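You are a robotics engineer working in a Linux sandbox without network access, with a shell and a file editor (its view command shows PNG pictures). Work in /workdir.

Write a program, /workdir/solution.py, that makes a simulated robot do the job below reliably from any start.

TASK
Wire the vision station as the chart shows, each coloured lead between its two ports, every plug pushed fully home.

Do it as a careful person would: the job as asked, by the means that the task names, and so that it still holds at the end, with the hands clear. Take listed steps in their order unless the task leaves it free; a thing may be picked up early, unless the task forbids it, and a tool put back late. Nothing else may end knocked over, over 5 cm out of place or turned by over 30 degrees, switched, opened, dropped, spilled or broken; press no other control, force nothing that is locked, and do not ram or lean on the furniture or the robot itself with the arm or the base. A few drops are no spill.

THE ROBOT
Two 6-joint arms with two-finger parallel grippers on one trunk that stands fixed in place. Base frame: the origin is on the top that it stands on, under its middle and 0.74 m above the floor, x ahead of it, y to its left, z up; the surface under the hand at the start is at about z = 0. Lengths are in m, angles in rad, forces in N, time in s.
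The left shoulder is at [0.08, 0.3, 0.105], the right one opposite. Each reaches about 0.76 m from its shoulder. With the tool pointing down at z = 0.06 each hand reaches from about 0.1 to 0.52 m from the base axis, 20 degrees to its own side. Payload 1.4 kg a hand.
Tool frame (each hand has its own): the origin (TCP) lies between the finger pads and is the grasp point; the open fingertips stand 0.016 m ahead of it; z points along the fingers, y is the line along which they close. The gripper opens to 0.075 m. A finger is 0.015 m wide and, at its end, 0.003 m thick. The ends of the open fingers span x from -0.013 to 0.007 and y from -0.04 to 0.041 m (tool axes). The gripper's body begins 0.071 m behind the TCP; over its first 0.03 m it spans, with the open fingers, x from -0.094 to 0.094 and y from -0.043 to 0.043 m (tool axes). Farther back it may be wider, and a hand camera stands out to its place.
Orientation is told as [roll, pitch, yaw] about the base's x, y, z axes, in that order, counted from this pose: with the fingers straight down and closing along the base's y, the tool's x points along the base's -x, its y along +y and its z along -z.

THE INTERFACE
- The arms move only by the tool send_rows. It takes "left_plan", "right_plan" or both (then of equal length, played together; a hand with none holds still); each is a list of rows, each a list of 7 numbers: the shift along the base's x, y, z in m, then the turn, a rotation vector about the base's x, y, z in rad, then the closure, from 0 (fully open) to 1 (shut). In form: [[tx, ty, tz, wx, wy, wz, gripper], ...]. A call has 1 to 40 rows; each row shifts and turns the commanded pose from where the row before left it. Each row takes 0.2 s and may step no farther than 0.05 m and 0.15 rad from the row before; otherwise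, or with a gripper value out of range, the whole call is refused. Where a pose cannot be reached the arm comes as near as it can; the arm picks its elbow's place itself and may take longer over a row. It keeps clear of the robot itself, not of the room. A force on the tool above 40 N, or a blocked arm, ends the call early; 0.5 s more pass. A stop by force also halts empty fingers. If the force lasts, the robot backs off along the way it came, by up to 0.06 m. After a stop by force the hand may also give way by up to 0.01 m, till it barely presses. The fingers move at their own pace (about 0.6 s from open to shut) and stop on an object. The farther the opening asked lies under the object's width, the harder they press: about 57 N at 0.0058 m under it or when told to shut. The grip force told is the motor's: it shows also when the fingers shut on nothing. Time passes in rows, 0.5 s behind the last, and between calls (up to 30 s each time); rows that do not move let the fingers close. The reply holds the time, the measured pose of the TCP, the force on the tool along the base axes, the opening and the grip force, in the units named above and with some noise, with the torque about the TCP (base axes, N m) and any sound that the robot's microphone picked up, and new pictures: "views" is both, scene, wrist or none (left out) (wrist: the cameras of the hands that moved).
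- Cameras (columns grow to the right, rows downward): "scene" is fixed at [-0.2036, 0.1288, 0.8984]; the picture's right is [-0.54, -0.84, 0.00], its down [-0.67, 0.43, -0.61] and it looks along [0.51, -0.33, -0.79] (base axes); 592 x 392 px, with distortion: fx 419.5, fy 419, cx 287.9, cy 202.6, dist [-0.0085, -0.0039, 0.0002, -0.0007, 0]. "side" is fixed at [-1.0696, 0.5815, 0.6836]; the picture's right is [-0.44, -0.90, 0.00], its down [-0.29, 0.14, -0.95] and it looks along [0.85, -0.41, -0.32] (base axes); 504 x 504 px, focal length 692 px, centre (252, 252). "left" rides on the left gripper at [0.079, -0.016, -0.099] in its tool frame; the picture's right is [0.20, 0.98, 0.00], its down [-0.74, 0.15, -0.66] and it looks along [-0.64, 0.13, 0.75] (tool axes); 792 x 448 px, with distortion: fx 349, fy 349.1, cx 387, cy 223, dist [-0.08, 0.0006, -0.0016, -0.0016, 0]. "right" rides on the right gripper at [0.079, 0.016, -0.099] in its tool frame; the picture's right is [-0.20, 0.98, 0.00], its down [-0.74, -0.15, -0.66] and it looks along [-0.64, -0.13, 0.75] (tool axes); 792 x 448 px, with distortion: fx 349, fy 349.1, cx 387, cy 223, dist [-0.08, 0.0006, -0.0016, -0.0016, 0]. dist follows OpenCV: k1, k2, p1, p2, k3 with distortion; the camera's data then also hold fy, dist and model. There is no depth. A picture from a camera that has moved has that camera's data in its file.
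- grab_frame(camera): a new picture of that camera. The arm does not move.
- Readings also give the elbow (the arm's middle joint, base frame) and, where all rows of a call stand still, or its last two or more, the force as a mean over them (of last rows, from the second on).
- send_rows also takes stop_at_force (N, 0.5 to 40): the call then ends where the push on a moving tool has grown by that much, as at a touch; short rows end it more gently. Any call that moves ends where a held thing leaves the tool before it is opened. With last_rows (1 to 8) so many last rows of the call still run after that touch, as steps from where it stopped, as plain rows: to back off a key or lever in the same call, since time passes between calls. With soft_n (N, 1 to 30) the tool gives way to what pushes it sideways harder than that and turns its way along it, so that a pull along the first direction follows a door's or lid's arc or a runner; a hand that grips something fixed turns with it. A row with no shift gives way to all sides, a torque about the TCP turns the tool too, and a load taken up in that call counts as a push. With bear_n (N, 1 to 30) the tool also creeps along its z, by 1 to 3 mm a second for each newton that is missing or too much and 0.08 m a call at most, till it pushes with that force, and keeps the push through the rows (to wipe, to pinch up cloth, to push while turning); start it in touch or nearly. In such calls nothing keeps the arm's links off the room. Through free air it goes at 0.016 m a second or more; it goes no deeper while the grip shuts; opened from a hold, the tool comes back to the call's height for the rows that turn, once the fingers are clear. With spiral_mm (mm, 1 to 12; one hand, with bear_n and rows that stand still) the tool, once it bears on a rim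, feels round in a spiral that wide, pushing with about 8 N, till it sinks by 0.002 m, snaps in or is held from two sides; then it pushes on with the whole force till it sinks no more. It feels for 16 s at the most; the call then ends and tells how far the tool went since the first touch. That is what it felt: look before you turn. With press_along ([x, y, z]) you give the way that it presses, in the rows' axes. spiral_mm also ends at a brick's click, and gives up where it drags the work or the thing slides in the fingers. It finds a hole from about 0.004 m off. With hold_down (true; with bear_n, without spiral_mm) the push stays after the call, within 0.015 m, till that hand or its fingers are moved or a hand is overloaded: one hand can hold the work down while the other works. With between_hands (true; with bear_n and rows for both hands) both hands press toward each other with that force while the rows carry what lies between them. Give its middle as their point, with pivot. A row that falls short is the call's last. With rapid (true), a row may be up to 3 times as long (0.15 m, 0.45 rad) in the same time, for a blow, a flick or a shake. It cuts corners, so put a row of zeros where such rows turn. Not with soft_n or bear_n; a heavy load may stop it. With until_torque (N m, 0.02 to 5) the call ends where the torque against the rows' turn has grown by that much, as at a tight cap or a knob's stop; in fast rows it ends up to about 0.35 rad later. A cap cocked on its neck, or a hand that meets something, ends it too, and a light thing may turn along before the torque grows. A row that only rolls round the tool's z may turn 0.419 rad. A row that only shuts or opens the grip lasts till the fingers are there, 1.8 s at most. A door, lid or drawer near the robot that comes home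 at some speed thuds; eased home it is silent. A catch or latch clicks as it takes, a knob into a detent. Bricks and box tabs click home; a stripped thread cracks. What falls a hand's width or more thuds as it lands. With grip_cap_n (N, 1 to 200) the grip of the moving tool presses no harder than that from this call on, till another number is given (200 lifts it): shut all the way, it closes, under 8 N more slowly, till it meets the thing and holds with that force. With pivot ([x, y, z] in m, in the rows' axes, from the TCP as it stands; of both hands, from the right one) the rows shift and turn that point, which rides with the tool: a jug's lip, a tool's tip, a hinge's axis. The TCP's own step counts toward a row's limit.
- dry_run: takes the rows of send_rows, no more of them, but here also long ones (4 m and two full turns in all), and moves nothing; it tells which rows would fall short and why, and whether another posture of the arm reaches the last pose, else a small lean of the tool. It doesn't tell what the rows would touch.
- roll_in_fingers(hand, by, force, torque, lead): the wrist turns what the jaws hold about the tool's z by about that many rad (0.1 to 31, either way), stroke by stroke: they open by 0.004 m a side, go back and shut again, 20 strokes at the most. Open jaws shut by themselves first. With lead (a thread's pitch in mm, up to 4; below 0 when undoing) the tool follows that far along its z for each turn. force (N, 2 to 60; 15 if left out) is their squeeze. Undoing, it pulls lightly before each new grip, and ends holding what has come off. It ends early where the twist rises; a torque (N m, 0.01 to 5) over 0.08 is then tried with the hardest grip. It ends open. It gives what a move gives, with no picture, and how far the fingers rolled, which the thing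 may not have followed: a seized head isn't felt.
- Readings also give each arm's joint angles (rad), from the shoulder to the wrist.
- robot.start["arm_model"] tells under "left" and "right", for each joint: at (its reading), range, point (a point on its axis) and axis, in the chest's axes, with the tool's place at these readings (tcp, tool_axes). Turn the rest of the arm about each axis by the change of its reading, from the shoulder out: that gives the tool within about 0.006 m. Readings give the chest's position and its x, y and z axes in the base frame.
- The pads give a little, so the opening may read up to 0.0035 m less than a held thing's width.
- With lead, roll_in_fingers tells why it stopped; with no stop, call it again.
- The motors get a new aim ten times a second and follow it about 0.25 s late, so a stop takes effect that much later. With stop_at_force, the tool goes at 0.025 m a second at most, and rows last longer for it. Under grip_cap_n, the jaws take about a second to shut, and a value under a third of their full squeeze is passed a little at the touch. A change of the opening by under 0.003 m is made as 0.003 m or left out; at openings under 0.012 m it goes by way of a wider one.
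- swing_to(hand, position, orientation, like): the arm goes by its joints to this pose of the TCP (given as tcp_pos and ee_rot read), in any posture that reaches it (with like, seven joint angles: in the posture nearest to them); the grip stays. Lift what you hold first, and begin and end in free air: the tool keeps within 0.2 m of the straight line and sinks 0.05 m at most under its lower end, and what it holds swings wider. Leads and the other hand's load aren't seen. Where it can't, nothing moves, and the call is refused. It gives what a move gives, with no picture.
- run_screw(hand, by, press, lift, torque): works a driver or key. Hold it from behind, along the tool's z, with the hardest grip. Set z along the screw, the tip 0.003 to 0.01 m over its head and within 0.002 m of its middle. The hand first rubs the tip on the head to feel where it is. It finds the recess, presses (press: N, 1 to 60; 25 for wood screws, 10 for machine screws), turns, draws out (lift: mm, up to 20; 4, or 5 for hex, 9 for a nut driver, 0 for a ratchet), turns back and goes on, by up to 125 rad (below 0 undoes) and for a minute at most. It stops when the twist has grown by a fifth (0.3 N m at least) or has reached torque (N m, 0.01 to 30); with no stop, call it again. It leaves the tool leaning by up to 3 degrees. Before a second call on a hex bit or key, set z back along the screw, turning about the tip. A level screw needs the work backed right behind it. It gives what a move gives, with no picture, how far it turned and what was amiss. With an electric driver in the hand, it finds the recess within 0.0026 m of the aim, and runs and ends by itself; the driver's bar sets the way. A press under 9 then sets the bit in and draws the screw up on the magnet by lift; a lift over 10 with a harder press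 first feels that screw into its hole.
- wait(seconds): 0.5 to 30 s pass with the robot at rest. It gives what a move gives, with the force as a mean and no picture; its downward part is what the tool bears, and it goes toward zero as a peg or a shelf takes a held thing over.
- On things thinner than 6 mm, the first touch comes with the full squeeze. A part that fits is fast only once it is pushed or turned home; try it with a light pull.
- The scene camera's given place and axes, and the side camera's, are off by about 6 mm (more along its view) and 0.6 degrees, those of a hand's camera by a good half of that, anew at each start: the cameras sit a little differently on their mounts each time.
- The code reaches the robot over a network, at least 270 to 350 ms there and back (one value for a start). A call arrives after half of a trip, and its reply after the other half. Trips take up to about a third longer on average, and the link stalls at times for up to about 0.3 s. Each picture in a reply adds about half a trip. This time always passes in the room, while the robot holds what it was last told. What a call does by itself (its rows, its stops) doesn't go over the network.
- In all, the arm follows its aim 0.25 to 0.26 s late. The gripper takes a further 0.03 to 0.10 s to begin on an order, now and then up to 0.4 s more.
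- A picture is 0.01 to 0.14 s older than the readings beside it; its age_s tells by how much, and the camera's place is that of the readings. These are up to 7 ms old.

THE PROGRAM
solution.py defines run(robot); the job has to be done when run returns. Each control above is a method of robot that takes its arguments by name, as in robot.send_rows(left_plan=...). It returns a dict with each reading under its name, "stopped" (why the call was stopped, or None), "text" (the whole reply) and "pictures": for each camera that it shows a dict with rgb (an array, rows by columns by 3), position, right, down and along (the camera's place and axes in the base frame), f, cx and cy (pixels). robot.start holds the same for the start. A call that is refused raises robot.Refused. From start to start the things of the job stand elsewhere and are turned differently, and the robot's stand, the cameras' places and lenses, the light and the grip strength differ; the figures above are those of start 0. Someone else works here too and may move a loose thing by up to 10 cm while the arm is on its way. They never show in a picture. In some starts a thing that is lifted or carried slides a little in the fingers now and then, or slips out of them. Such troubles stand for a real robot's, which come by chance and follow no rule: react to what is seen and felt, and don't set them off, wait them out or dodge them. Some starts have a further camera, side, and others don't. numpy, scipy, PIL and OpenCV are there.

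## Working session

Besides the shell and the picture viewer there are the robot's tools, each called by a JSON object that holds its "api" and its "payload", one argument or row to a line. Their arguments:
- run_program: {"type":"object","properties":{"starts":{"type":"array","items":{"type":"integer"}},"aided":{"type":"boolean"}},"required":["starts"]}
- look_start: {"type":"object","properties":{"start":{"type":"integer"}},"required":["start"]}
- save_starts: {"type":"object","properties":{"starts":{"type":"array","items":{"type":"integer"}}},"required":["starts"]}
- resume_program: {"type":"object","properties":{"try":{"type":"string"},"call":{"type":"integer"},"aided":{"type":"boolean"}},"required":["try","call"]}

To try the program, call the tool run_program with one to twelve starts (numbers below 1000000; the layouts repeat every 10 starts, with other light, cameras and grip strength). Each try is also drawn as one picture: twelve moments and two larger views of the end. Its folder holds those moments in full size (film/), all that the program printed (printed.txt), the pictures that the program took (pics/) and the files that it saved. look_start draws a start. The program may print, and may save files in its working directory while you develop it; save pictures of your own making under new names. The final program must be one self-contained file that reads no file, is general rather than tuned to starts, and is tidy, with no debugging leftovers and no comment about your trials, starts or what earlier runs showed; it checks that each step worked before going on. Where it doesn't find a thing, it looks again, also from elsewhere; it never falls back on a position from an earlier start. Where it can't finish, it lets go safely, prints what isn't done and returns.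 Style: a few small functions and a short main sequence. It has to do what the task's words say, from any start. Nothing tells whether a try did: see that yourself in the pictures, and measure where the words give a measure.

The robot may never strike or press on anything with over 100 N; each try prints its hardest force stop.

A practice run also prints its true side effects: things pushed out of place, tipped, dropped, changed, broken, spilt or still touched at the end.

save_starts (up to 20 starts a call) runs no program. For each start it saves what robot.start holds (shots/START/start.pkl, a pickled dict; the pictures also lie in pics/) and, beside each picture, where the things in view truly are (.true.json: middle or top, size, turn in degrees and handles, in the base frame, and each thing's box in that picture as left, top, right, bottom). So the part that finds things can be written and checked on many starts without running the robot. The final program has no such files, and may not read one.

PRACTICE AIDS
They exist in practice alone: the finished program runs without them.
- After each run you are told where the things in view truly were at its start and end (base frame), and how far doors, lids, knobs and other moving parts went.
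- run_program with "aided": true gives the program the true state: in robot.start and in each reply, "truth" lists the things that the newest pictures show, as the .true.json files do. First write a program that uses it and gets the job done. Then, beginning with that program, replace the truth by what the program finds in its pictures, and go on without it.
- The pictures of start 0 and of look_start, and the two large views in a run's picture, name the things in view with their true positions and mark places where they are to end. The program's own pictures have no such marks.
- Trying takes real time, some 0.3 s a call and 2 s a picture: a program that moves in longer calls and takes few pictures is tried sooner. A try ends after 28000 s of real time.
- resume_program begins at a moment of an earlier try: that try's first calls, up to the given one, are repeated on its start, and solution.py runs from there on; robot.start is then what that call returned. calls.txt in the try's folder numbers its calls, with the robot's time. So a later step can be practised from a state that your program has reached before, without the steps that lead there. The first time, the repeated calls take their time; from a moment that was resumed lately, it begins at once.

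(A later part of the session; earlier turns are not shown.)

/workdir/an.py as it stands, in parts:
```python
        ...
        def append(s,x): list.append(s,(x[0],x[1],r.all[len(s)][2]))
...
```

{"api": "run_program", "payload": {
  "starts": [48210,907351,15572,663043,2984,371825,80466,529917,7738,194609,845122,30051]
}}

```text
start 48210: the program ran to its end; ended at 560 s after 464 calls; force stops 0; side effects: none; picture: runs/039_start48210/film.png
truly, at the start (base frame, m): green lead middle [0.198, -0.113, 0.004]; green plug middle [0.287, -0.18, 0.008], turned -81.0 degrees; green plug middle [0.26, -0.022, 0.008], turned -81.0 degrees; red lead middle [0.113, 0.071, 0.004]; red plug middle [0.205, 0.012, 0.008], turned -75.0 degrees; red plug middle [0.165, 0.167, 0.008], turned -75.0 degrees; yellow lead middle [0.563, -0.522, 0.004]; yellow plug middle [0.517, -0.423, 0.008], turned -22.0 degrees; yellow plug middle [0.665, -0.483, 0.008], turned -22.0 degrees; blue lead middle [0.425, -0.33, 0.004]; blue plug middle [0.379, -0.231, 0.008], turned -22.0 degrees; blue plug middle [0.527, -0.292, 0.008], turned -22.0 degrees; wiring chart middle [0.617, -0.042, 0.191], turned -55.0 degrees; leaflet middle [0.821, 0.284, 0.133], turned 135.0 degrees
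truly, at the end (base frame, m): green lead middle [0.28, -0.132, 0.031]; green plug middle [0.386, -0.127, 0.042], turned -45.0 degrees; green plug middle [0.285, -0.026, 0.042], turned -45.0 degrees; red lead middle [0.247, -0.088, 0.035]; red plug middle [0.361, -0.104, 0.042], turned -45.0 degrees; red plug middle [0.231, 0.026, 0.041], turned -45.0 degrees; yellow lead middle [0.449, -0.29, 0.035]; yellow plug middle [0.433, -0.177, 0.042], turned -44.0 degrees; yellow plug middle [0.563, -0.306, 0.042], turned -46.0 degrees; blue lead middle [0.405, -0.257, 0.031]; blue plug middle [0.409, -0.152, 0.042], turned -45.0 degrees; blue plug middle [0.51, -0.253, 0.042], turned -45.0 degrees; wiring chart middle [0.617, -0.042, 0.191], turned -55.0 degrees; leaflet middle [0.821, 0.284, 0.133], turned 135.0 degrees
All four leads are plugged in.

start 907351: the program ran to its end; ended at 900 s after 625 calls; force stops 0; side effects: none; picture: runs/039_start907351/film.png
truly, at the start (base frame, m): green lead middle [0.226, -0.182, 0.004]; green plug middle [0.343, -0.169, 0.008], turned -34.0 degrees; green plug middle [0.21, -0.08, 0.008], turned -34.0 degrees; red lead middle [0.138, 0.053, 0.004]; red plug middle [0.24, 0.107, 0.008], turned -13.0 degrees; red plug middle [0.084, 0.142, 0.008], turned -13.0 degrees; yellow lead middle [0.678, -0.394, 0.004]; yellow plug middle [0.646, -0.289, 0.008], turned -30.0 degrees; yellow plug middle [0.785, -0.369, 0.008], turned -30.0 degrees; blue lead middle [0.344, -0.324, 0.004]; blue plug middle [0.29, -0.229, 0.008], turned -17.0 degrees; blue plug middle [0.443, -0.276, 0.008], turned -17.0 degrees; wiring chart middle [0.529, 0.027, 0.191], turned -49.0 degrees; leaflet middle [0.821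, 0.284, 0.133], turned 135.0 degrees
truly, at the end (base frame, m): green lead middle [0.273, -0.123, 0.032]; green plug middle [0.387, -0.127, 0.042], turned -45.0 degrees; green plug middle [0.285, -0.026, 0.042], turned -45.0 degrees; red lead middle [0.242, -0.084, 0.037]; red plug middle [0.361, -0.104, 0.042], turned -45.0 degrees; red plug middle [0.231, 0.026, 0.042], turned -45.0 degrees; yellow lead middle [0.448, -0.289, 0.037]; yellow plug middle [0.433, -0.176, 0.042], turned -45.0 degrees; yellow plug middle [0.563, -0.306, 0.042], turned -45.0 degrees; blue lead middle [0.405, -0.257, 0.032]; blue plug middle [0.409, -0.152, 0.042], turned -45.0 degrees; blue plug middle [0.51, -0.254, 0.042], turned -45.0 degrees; wiring chart middle [0.529, 0.027, 0.191], turned -49.0 degrees; leaflet middle [0.821, 0.284, 0.133], turned 135.0 degrees
advance red: something is in the way
All four leads are plugged in.

start 15572: the program ran to its end; ended at 728 s after 530 calls; force stops 0; side effects: none; picture: runs/039_start15572/film.png
truly, at the start (base frame, m): green lead middle [0.224, -0.207, 0.004]; green plug middle [0.333, -0.186, 0.008], turned -33.0 degrees; green plug middle [0.198, -0.1, 0.008], turned -33.0 degrees; red lead middle [0.164, 0.115, 0.004]; red plug middle [0.269, 0.146, 0.008], turned -27.0 degrees; red plug middle [0.126, 0.218, 0.008], turned -27.0 degrees; yellow lead middle [0.505, -0.475, 0.004]; yellow plug middle [0.55, -0.375, 0.008], turned -72.0 degrees; yellow plug middle [0.601, -0.527, 0.008], turned -72.0 degrees; blue lead middle [0.423, -0.334, 0.004]; blue plug middle [0.389, -0.231, 0.008], turned -29.0 degrees; blue plug middle [0.529, -0.308, 0.008], turned -29.0 degrees; wiring chart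 middle [0.555, 0.022, 0.191], turned -53.0 degrees; leaflet middle [0.821, 0.284, 0.133], turned 135.0 degrees
truly, at the end (base frame, m): green lead middle [0.28, -0.132, 0.032]; green plug middle [0.386, -0.127, 0.042], turned -44.0 degrees; green plug middle [0.285, -0.026, 0.042], turned -45.0 degrees; red lead middle [0.247, -0.087, 0.036]; red plug middle [0.361, -0.104, 0.042], turned -46.0 degrees; red plug middle [0.231, 0.026, 0.042], turned -46.0 degrees; yellow lead middle [0.449, -0.29, 0.037]; yellow plug middle [0.433, -0.177, 0.042], turned -44.0 degrees; yellow plug middle [0.563, -0.307, 0.043], turned -45.0 degrees; blue lead middle [0.405, -0.257, 0.032]; blue plug middle [0.409, -0.152, 0.042], turned -46.0 degrees; blue plug middle [0.51, -0.254, 0.042], turned -44.0 degrees; wiring chart middle [0.555, 0.022, 0.191], turned -53.0 degrees; leaflet middle [0.821, 0.284, 0.133], turned 135.0 degrees
All four leads are plugged in.

start 663043: the program ran to its end; ended at 592 s after 459 calls; force stops 0; side effects: none; picture: runs/039_start663043/film.png
truly, at the start (base frame, m): green lead middle [0.212, -0.193, 0.004]; green plug middle [0.316, -0.156, 0.008], turned -24.0 degrees; green plug middle [0.17, -0.09, 0.008], turned -24.0 degrees; red lead middle [0.121, -0.018, 0.004]; red plug middle [0.23, -0.004, 0.008], turned -36.0 degrees; red plug middle [0.1, 0.09, 0.008], turned -36.0 degrees; yellow lead middle [0.53, -0.427, 0.004]; yellow plug middle [0.553, -0.32, 0.008], turned -59.0 degrees; yellow plug middle [0.635, -0.457, 0.008], turned -59.0 degrees; blue lead middle [0.344, -0.285, 0.004]; blue plug middle [0.391, -0.187, 0.008], turned -73.0 degrees; blue plug middle [0.438, -0.34, 0.008], turned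 -73.0 degrees; wiring chart middle [0.598, -0.039, 0.191], turned -46.0 degrees; leaflet middle [0.821, 0.284, 0.133], turned 135.0 degrees
truly, at the end (base frame, m): green lead middle [0.28, -0.132, 0.032]; green plug middle [0.387, -0.127, 0.042], turned -45.0 degrees; green plug middle [0.285, -0.026, 0.042], turned -45.0 degrees; red lead middle [0.247, -0.087, 0.036]; red plug middle [0.361, -0.104, 0.042], turned -45.0 degrees; red plug middle [0.231, 0.026, 0.042], turned -45.0 degrees; yellow lead middle [0.448, -0.291, 0.035]; yellow plug middle [0.434, -0.177, 0.042], turned -43.0 degrees; yellow plug middle [0.563, -0.306, 0.042], turned -46.0 degrees; blue lead middle [0.405, -0.256, 0.032]; blue plug middle [0.409, -0.152, 0.042], turned -46.0 degrees; blue plug middle [0.51, -0.253, 0.042], turned -45.0 degrees; wiring chart middle [0.598, -0.039, 0.191], turned -46.0 degrees; leaflet middle [0.821, 0.284, 0.133], turned 135.0 degrees
All four leads are plugged in.

start 2984: the program ran to its end; ended at 636 s after 487 calls; force stops 0; side effects: none; picture: runs/039_start2984/film.png
truly, at the start (base frame, m): green lead middle [0.16, -0.081, 0.005]; green plug middle [0.265, -0.115, 0.008], turned -61.0 degrees; green plug middle [0.189, 0.026, 0.008], turned -62.0 degrees; red lead middle [0.016, 0.11, 0.004]; red plug middle [0.124, 0.125, 0.008], turned -35.0 degrees; red plug middle [-0.007, 0.217, 0.008], turned -35.0 degrees; yellow lead middle [0.43, -0.411, 0.004]; yellow plug middle [0.445, -0.303, 0.008], turned -55.0 degrees; yellow plug middle [0.538, -0.433, 0.008], turned -55.0 degrees; blue lead middle [0.224, -0.148, 0.004]; blue plug middle [0.248, -0.042, 0.008], turned -60.0 degrees; blue plug middle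 [0.329, -0.18, 0.008], turned -60.0 degrees; wiring chart middle [0.514, 0.083, 0.191], turned -39.0 degrees; leaflet middle [0.75, 0.354, 0.133], turned 135.0 degrees
truly, at the end (base frame, m): green lead middle [0.226, -0.068, 0.034]; green plug middle [0.316, -0.057, 0.042], turned -44.0 degrees; green plug middle [0.215, 0.044, 0.042], turned -44.0 degrees; red lead middle [0.177, -0.017, 0.036]; red plug middle [0.29, -0.033, 0.042], turned -45.0 degrees; red plug middle [0.16, 0.096, 0.042], turned -44.0 degrees; yellow lead middle [0.378, -0.219, 0.035]; yellow plug middle [0.363, -0.106, 0.042], turned -44.0 degrees; yellow plug middle [0.493, -0.236, 0.043], turned -45.0 degrees; blue lead middle [0.328, -0.166, 0.031]; blue plug middle [0.338, -0.082, 0.042], turned -46.0 degrees; blue plug middle [0.439, -0.183, 0.042], turned -46.0 degrees; wiring chart middle [0.514, 0.083, 0.191], turned -39.0 degrees; leaflet middle [0.75, 0.354, 0.133], turned 135.0 degrees
All four leads are plugged in.

start 371825: the program ran to its end; ended at 605 s after 469 calls; force stops 0; side effects: none; picture: runs/039_start371825/film.png
truly, at the start (base frame, m): green lead middle [0.148, -0.064, 0.005]; green plug middle [0.259, -0.059, 0.008], turned -43.0 degrees; green plug middle [0.14, 0.044, 0.008], turned -44.0 degrees; red lead middle [0.109, 0.015, 0.004]; red plug middle [0.217, 0.0, 0.008], turned -50.0 degrees; red plug middle [0.116, 0.124, 0.008], turned -51.0 degrees; yellow lead middle [0.619, -0.356, 0.004]; yellow plug middle [0.572, -0.257, 0.008], turned -22.0 degrees; yellow plug middle [0.721, -0.316, 0.008], turned -22.0 degrees; blue lead middle [0.321, -0.268, 0.004]; blue plug middle [0.307, -0.16, 0.008], turned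 -40.0 degrees; blue plug middle [0.43, -0.262, 0.008], turned -40.0 degrees; wiring chart middle [0.533, 0.083, 0.191], turned -52.0 degrees
truly, at the end (base frame, m): green lead middle [0.209, -0.061, 0.034]; green plug middle [0.316, -0.056, 0.042], turned -45.0 degrees; green plug middle [0.214, 0.045, 0.042], turned -46.0 degrees; red lead middle [0.177, -0.016, 0.034]; red plug middle [0.29, -0.033, 0.042], turned -46.0 degrees; red plug middle [0.16, 0.097, 0.042], turned -45.0 degrees; yellow lead middle [0.378, -0.22, 0.036]; yellow plug middle [0.363, -0.106, 0.042], turned -44.0 degrees; yellow plug middle [0.492, -0.236, 0.043], turned -45.0 degrees; blue lead middle [0.335, -0.186, 0.032]; blue plug middle [0.338, -0.082, 0.042], turned -45.0 degrees; blue plug middle [0.439, -0.183, 0.042], turned -45.0 degrees; wiring chart middle [0.533, 0.083, 0.191], turned -52.0 degrees
All four leads are plugged in.

start 80466: the program ran to its end; ended at 633 s after 484 calls; force stops 0; side effects: none; picture: runs/039_start80466/film.png
truly, at the start (base frame, m): green lead middle [0.129, -0.108, 0.005]; green plug middle [0.235, -0.101, 0.008], turned -36.0 degrees; green plug middle [0.115, 0.006, 0.008], turned -36.0 degrees; red lead middle [-0.012, 0.105, 0.004]; red plug middle [0.095, 0.124, 0.008], turned -33.0 degrees; red plug middle [-0.039, 0.211, 0.008], turned -33.0 degrees; yellow lead middle [0.493, -0.385, 0.004]; yellow plug middle [0.493, -0.276, 0.008], turned -47.0 degrees; yellow plug middle [0.602, -0.392, 0.008], turned -47.0 degrees; blue lead middle [0.204, -0.158, 0.004]; blue plug middle [0.193, -0.05, 0.008], turned -40.0 degrees; blue plug middle [0.314, -0.154, 0.008], turned -42.0 degrees; wiring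 chart middle [0.547, 0.082, 0.191], turned -46.0 degrees
truly, at the end (base frame, m): green lead middle [0.235, -0.068, 0.037]; green plug middle [0.316, -0.057, 0.042], turned -44.0 degrees; green plug middle [0.215, 0.045, 0.042], turned -44.0 degrees; red lead middle [0.177, -0.017, 0.038]; red plug middle [0.29, -0.033, 0.042], turned -45.0 degrees; red plug middle [0.16, 0.097, 0.042], turned -45.0 degrees; yellow lead middle [0.378, -0.22, 0.034]; yellow plug middle [0.363, -0.106, 0.042], turned -44.0 degrees; yellow plug middle [0.493, -0.236, 0.042], turned -45.0 degrees; blue lead middle [0.33, -0.175, 0.031]; blue plug middle [0.338, -0.082, 0.042], turned -46.0 degrees; blue plug middle [0.439, -0.183, 0.042], turned -45.0 degrees; wiring chart middle [0.547, 0.082, 0.191], turned -46.0 degrees
All four leads are plugged in.

start 529917: the program ran to its end; ended at 766 s after 563 calls; force stops 0; side effects: none; picture: runs/039_start529917/film.png
truly, at the start (base frame, m): green lead middle [0.209, -0.2, 0.004]; green plug middle [0.321, -0.212, 0.008], turned -51.0 degrees; green plug middle [0.214, -0.091, 0.008], turned -50.0 degrees; red lead middle [0.119, 0.059, 0.004]; red plug middle [0.221, 0.018, 0.008], turned -65.0 degrees; red plug middle [0.153, 0.163, 0.008], turned -65.0 degrees; yellow lead middle [0.626, -0.468, 0.004]; yellow plug middle [0.598, -0.362, 0.008], turned -32.0 degrees; yellow plug middle [0.734, -0.447, 0.008], turned -32.0 degrees; blue lead middle [0.342, -0.254, 0.004]; blue plug middle [0.359, -0.146, 0.008], turned -56.0 degrees; blue plug middle [0.449, -0.278, 0.008], turned -56.0 degrees; wiring chart middle [0.579, -0.023, 0.191], turned -45.0 degrees; leaflet middle [0.821, 0.284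, 0.133], turned 135.0 degrees
truly, at the end (base frame, m): green lead middle [0.281, -0.132, 0.032]; green plug middle [0.387, -0.127, 0.042], turned -44.0 degrees; green plug middle [0.285, -0.026, 0.042], turned -45.0 degrees; red lead middle [0.248, -0.087, 0.036]; red plug middle [0.361, -0.104, 0.042], turned -45.0 degrees; red plug middle [0.231, 0.026, 0.042], turned -45.0 degrees; yellow lead middle [0.449, -0.29, 0.035]; yellow plug middle [0.433, -0.177, 0.042], turned -44.0 degrees; yellow plug middle [0.563, -0.307, 0.042], turned -45.0 degrees; blue lead middle [0.405, -0.256, 0.031]; blue plug middle [0.409, -0.152, 0.042], turned -46.0 degrees; blue plug middle [0.51, -0.254, 0.042], turned -44.0 degrees; wiring chart middle [0.579, -0.023, 0.191], turned -45.0 degrees; leaflet middle [0.821, 0.284, 0.133], turned 135.0 degrees
advance blue: the plug has slid in the fingers
All four leads are plugged in.

start 7738: the program ran to its end; ended at 670 s after 527 calls; force stops 0; side effects: none; picture: runs/039_start7738/film.png
truly, at the start (base frame, m): green lead middle [0.227, -0.185, 0.004]; green plug middle [0.336, -0.163, 0.008], turned -32.0 degrees; green plug middle [0.2, -0.078, 0.008], turned -32.0 degrees; red lead middle [0.177, 0.105, 0.004]; red plug middle [0.286, 0.143, 0.008], turned -22.0 degrees; red plug middle [0.137, 0.201, 0.008], turned -21.0 degrees; yellow lead middle [0.514, -0.467, 0.004]; yellow plug middle [0.566, -0.37, 0.008], turned -75.0 degrees; yellow plug middle [0.607, -0.525, 0.008], turned -75.0 degrees; blue lead middle [0.356, -0.305, 0.004]; blue plug middle [0.365, -0.196, 0.008], turned -52.0 degrees; blue plug middle [0.464, -0.322, 0.008], turned -52.0 degrees; wiring chart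 middle [0.654, -0.021, 0.191], turned -48.0 degrees; leaflet middle [0.821, 0.284, 0.133], turned 135.0 degrees
truly, at the end (base frame, m): green lead middle [0.28, -0.132, 0.032]; green plug middle [0.387, -0.127, 0.042], turned -45.0 degrees; green plug middle [0.285, -0.026, 0.042], turned -45.0 degrees; red lead middle [0.243, -0.085, 0.035]; red plug middle [0.361, -0.104, 0.042], turned -45.0 degrees; red plug middle [0.231, 0.026, 0.042], turned -45.0 degrees; yellow lead middle [0.449, -0.29, 0.035]; yellow plug middle [0.433, -0.177, 0.042], turned -44.0 degrees; yellow plug middle [0.563, -0.306, 0.042], turned -45.0 degrees; blue lead middle [0.405, -0.257, 0.031]; blue plug middle [0.409, -0.153, 0.042], turned -45.0 degrees; blue plug middle [0.51, -0.254, 0.042], turned -45.0 degrees; wiring chart middle [0.654, -0.021, 0.191], turned -48.0 degrees; leaflet middle [0.821, 0.284, 0.133], turned 135.0 degrees
All four leads are plugged in.

start 194609: the program ran to its end; ended at 626 s after 485 calls; force stops 0; side effects: none; picture: runs/039_start194609/film.png
truly, at the start (base frame, m): green lead middle [0.234, -0.172, 0.004]; green plug middle [0.343, -0.153, 0.008], turned -34.0 degrees; green plug middle [0.21, -0.064, 0.008], turned -34.0 degrees; red lead middle [0.187, -0.066, 0.004]; red plug middle [0.296, -0.055, 0.008], turned -37.0 degrees; red plug middle [0.168, 0.042, 0.008], turned -37.0 degrees; yellow lead middle [0.445, -0.524, 0.004]; yellow plug middle [0.392, -0.428, 0.008], turned -18.0 degrees; yellow plug middle [0.544, -0.478, 0.008], turned -18.0 degrees; blue lead middle [0.366, -0.315, 0.004]; blue plug middle [0.392, -0.21, 0.008], turned -61.0 degrees; blue plug middle [0.469, -0.35, 0.008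], turned -61.0 degrees; wiring chart middle [0.543, 0.051, 0.191], turned -45.0 degrees; leaflet middle [0.821, 0.284, 0.133], turned 135.0 degrees
truly, at the end (base frame, m): green lead middle [0.28, -0.132, 0.033]; green plug middle [0.387, -0.127, 0.042], turned -45.0 degrees; green plug middle [0.285, -0.026, 0.042], turned -45.0 degrees; red lead middle [0.248, -0.087, 0.032]; red plug middle [0.361, -0.104, 0.042], turned -45.0 degrees; red plug middle [0.231, 0.026, 0.041], turned -45.0 degrees; yellow lead middle [0.449, -0.29, 0.035]; yellow plug middle [0.433, -0.176, 0.042], turned -44.0 degrees; yellow plug middle [0.563, -0.307, 0.042], turned -45.0 degrees; blue lead middle [0.405, -0.256, 0.03]; blue plug middle [0.409, -0.153, 0.042], turned -46.0 degrees; blue plug middle [0.51, -0.253, 0.042], turned -45.0 degrees; wiring chart middle [0.543, 0.051, 0.191], turned -45.0 degrees; leaflet middle [0.821, 0.284, 0.133], turned 135.0 degrees
All four leads are plugged in.

start 845122: the program ran to its end; ended at 834 s after 616 calls; force stops 0; side effects: none; picture: runs/039_start845122/film.png
truly, at the start (base frame, m): green lead middle [0.224, -0.207, 0.004]; green plug middle [0.333, -0.186, 0.008], turned -33.0 degrees; green plug middle [0.198, -0.1, 0.008], turned -33.0 degrees; red lead middle [0.164, 0.115, 0.004]; red plug middle [0.269, 0.146, 0.008], turned -27.0 degrees; red plug middle [0.126, 0.218, 0.008], turned -27.0 degrees; yellow lead middle [0.505, -0.475, 0.004]; yellow plug middle [0.55, -0.375, 0.008], turned -72.0 degrees; yellow plug middle [0.601, -0.527, 0.008], turned -72.0 degrees; blue lead middle [0.423, -0.334, 0.004]; blue plug middle [0.389, -0.231, 0.008], turned -29.0 degrees; blue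 plug middle [0.529, -0.308, 0.008], turned -29.0 degrees; wiring chart middle [0.555, 0.022, 0.191], turned -53.0 degrees; leaflet middle [0.821, 0.284, 0.133], turned 135.0 degrees
truly, at the end (base frame, m): green lead middle [0.28, -0.132, 0.032]; green plug middle [0.386, -0.127, 0.042], turned -44.0 degrees; green plug middle [0.285, -0.026, 0.042], turned -45.0 degrees; red lead middle [0.247, -0.087, 0.035]; red plug middle [0.361, -0.104, 0.042], turned -45.0 degrees; red plug middle [0.231, 0.026, 0.042], turned -45.0 degrees; yellow lead middle [0.449, -0.29, 0.036]; yellow plug middle [0.433, -0.177, 0.042], turned -44.0 degrees; yellow plug middle [0.563, -0.306, 0.043], turned -45.0 degrees; blue lead middle [0.405, -0.256, 0.032]; blue plug middle [0.409, -0.152, 0.042], turned -46.0 degrees; blue plug middle [0.51, -0.254, 0.042], turned -44.0 degrees; wiring chart middle [0.555, 0.022, 0.191], turned -53.0 degrees; leaflet middle [0.821, 0.284, 0.133], turned 135.0 degrees
advance red: a pose was out of reach
All four leads are plugged in.

start 30051: the program ran to its end; ended at 1034 s after 745 calls; force stops 0; side effects: none; picture: runs/039_start30051/film.png
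truly, at the start (base frame, m): green lead middle [0.226, -0.182, 0.004]; green plug middle [0.343, -0.169, 0.008], turned -34.0 degrees; green plug middle [0.21, -0.08, 0.008], turned -34.0 degrees; red lead middle [0.138, 0.053, 0.004]; red plug middle [0.24, 0.107, 0.008], turned -13.0 degrees; red plug middle [0.084, 0.142, 0.008], turned -13.0 degrees; yellow lead middle [0.678, -0.394, 0.004]; yellow plug middle [0.785, -0.369, 0.008], turned -30.0 degrees; blue lead middle [0.344, -0.324, 0.004]; blue plug middle [0.29, -0.229, 0.008], turned -17.0 degrees; blue plug middle [0.443, -0.276, 0.008], turned -17.0 degrees; wiring chart middle [0.529, 0.027, 0.191], turned -49.0 degrees; leaflet middle [0.821, 0.284, 0.133], turned 135.0 degrees
truly, at the end (base frame, m): green lead middle [0.273, -0.123, 0.032]; green plug middle [0.387, -0.127, 0.042], turned -44.0 degrees; green plug middle [0.285, -0.026, 0.042], turned -46.0 degrees; red lead middle [0.242, -0.084, 0.037]; red plug middle [0.361, -0.104, 0.042], turned -45.0 degrees; red plug middle [0.231, 0.026, 0.042], turned -45.0 degrees; yellow lead middle [0.448, -0.289, 0.036]; yellow plug middle [0.433, -0.177, 0.042], turned -44.0 degrees; yellow plug middle [0.563, -0.306, 0.043], turned -45.0 degrees; blue lead middle [0.405, -0.257, 0.032]; blue plug middle [0.409, -0.152, 0.042], turned -45.0 degrees; blue plug middle [0.51, -0.253, 0.042], turned -45.0 degrees; wiring chart middle [0.529, 0.027, 0.191], turned -49.0 degrees; leaflet middle [0.821, 0.284, 0.133], turned 135.0 degrees
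advance yellow: the fingers did not close on it
advance yellow: the fingers did not close on it
All four leads are plugged in.
```

```bash
cd /workdir && python3 - <<'E'
import cv2,numpy as np,glob
ims=[]
for d in sorted(glob.glob('runs/039_*')):
    im=cv2.resize(cv2.imread(d+'/film.png')[618:900,640:],(560,247)); cv2.putText(im,d[14:],(5,18),0,0.6,(255,255,255),2); ims.append(im)
cv2.imwrite('tmp/m.png',np.vstack([np.hstack(ims[k:k+3]) for k in range(0,12,3)]))
E
cmp solution.py runs/039_start30051/solution.py && echo final; grep -v "All four" runs/03[89]_*/printed.txt
```

```text
final
runs/038_start101/printed.txt:advance red: something is in the way
runs/038_start101/printed.txt:advance red: something is in the way
runs/038_start103/printed.txt:advance red: the plug has slid in the fingers
runs/038_start211/printed.txt:advance blue: the plug has slid in the fingers
runs/039_start30051/printed.txt:advance yellow: the fingers did not close on it
runs/039_start30051/printed.txt:advance yellow: the fingers did not close on it
runs/039_start529917/printed.txt:advance blue: the plug has slid in the fingers
runs/039_start845122/printed.txt:advance red: a pose was out of reach
runs/039_start907351/printed.txt:advance red: something is in the way
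```

View /workdir/tmp/m.png

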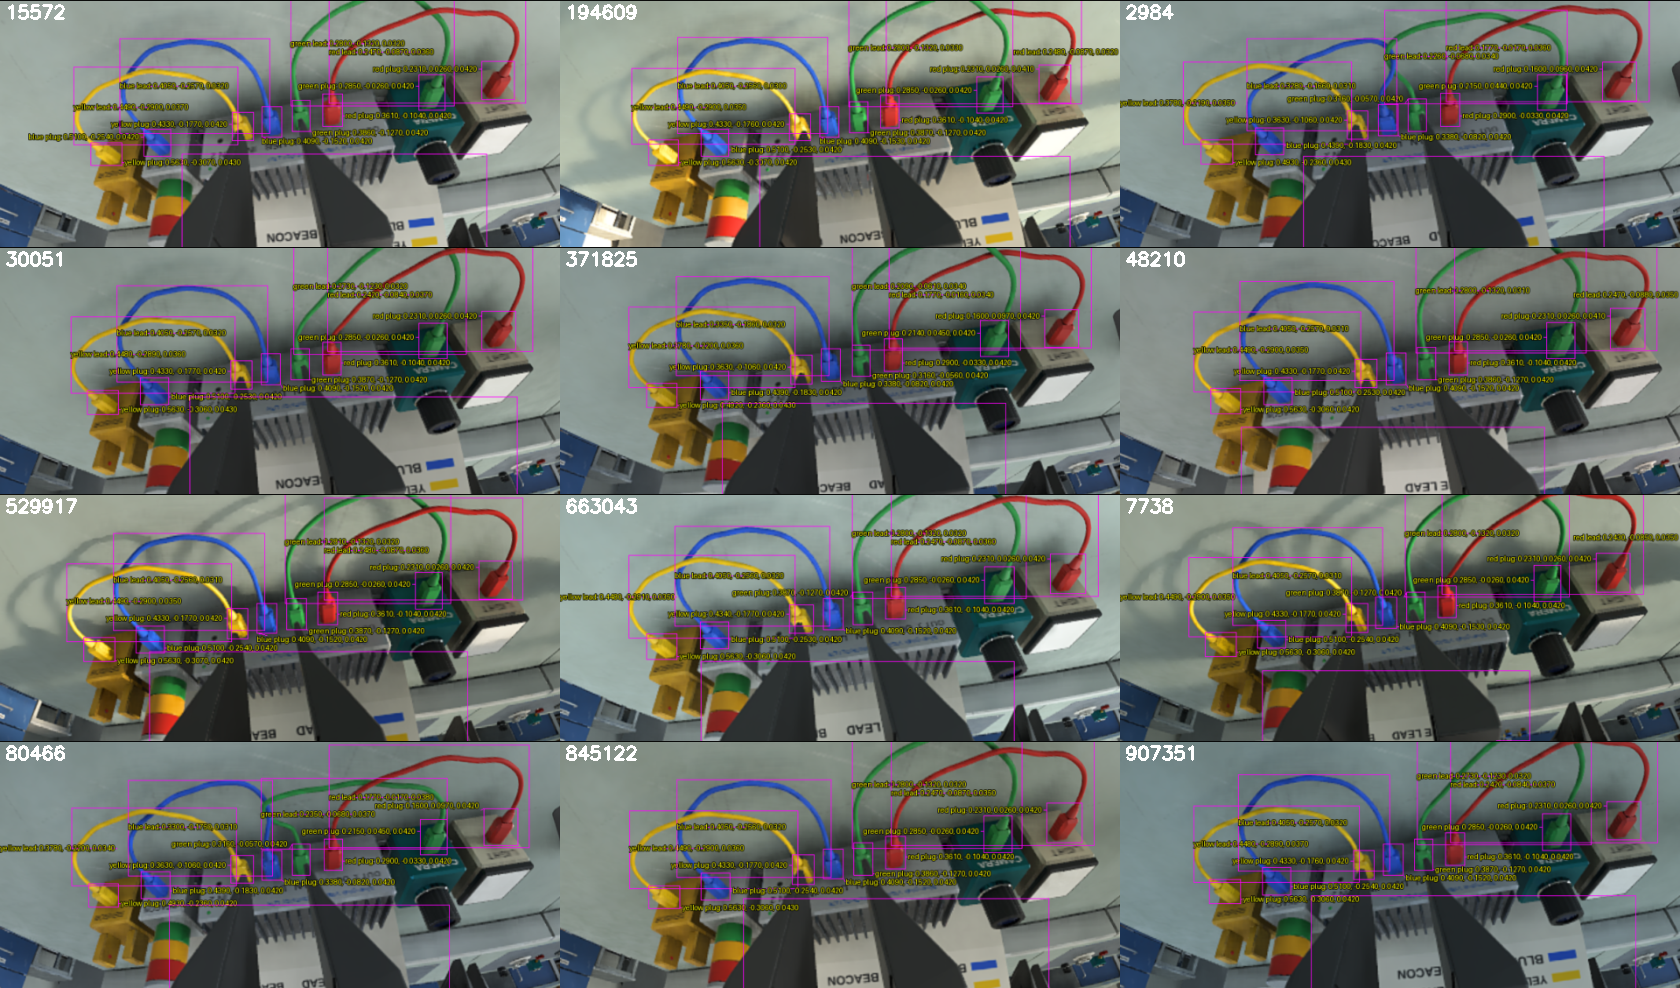

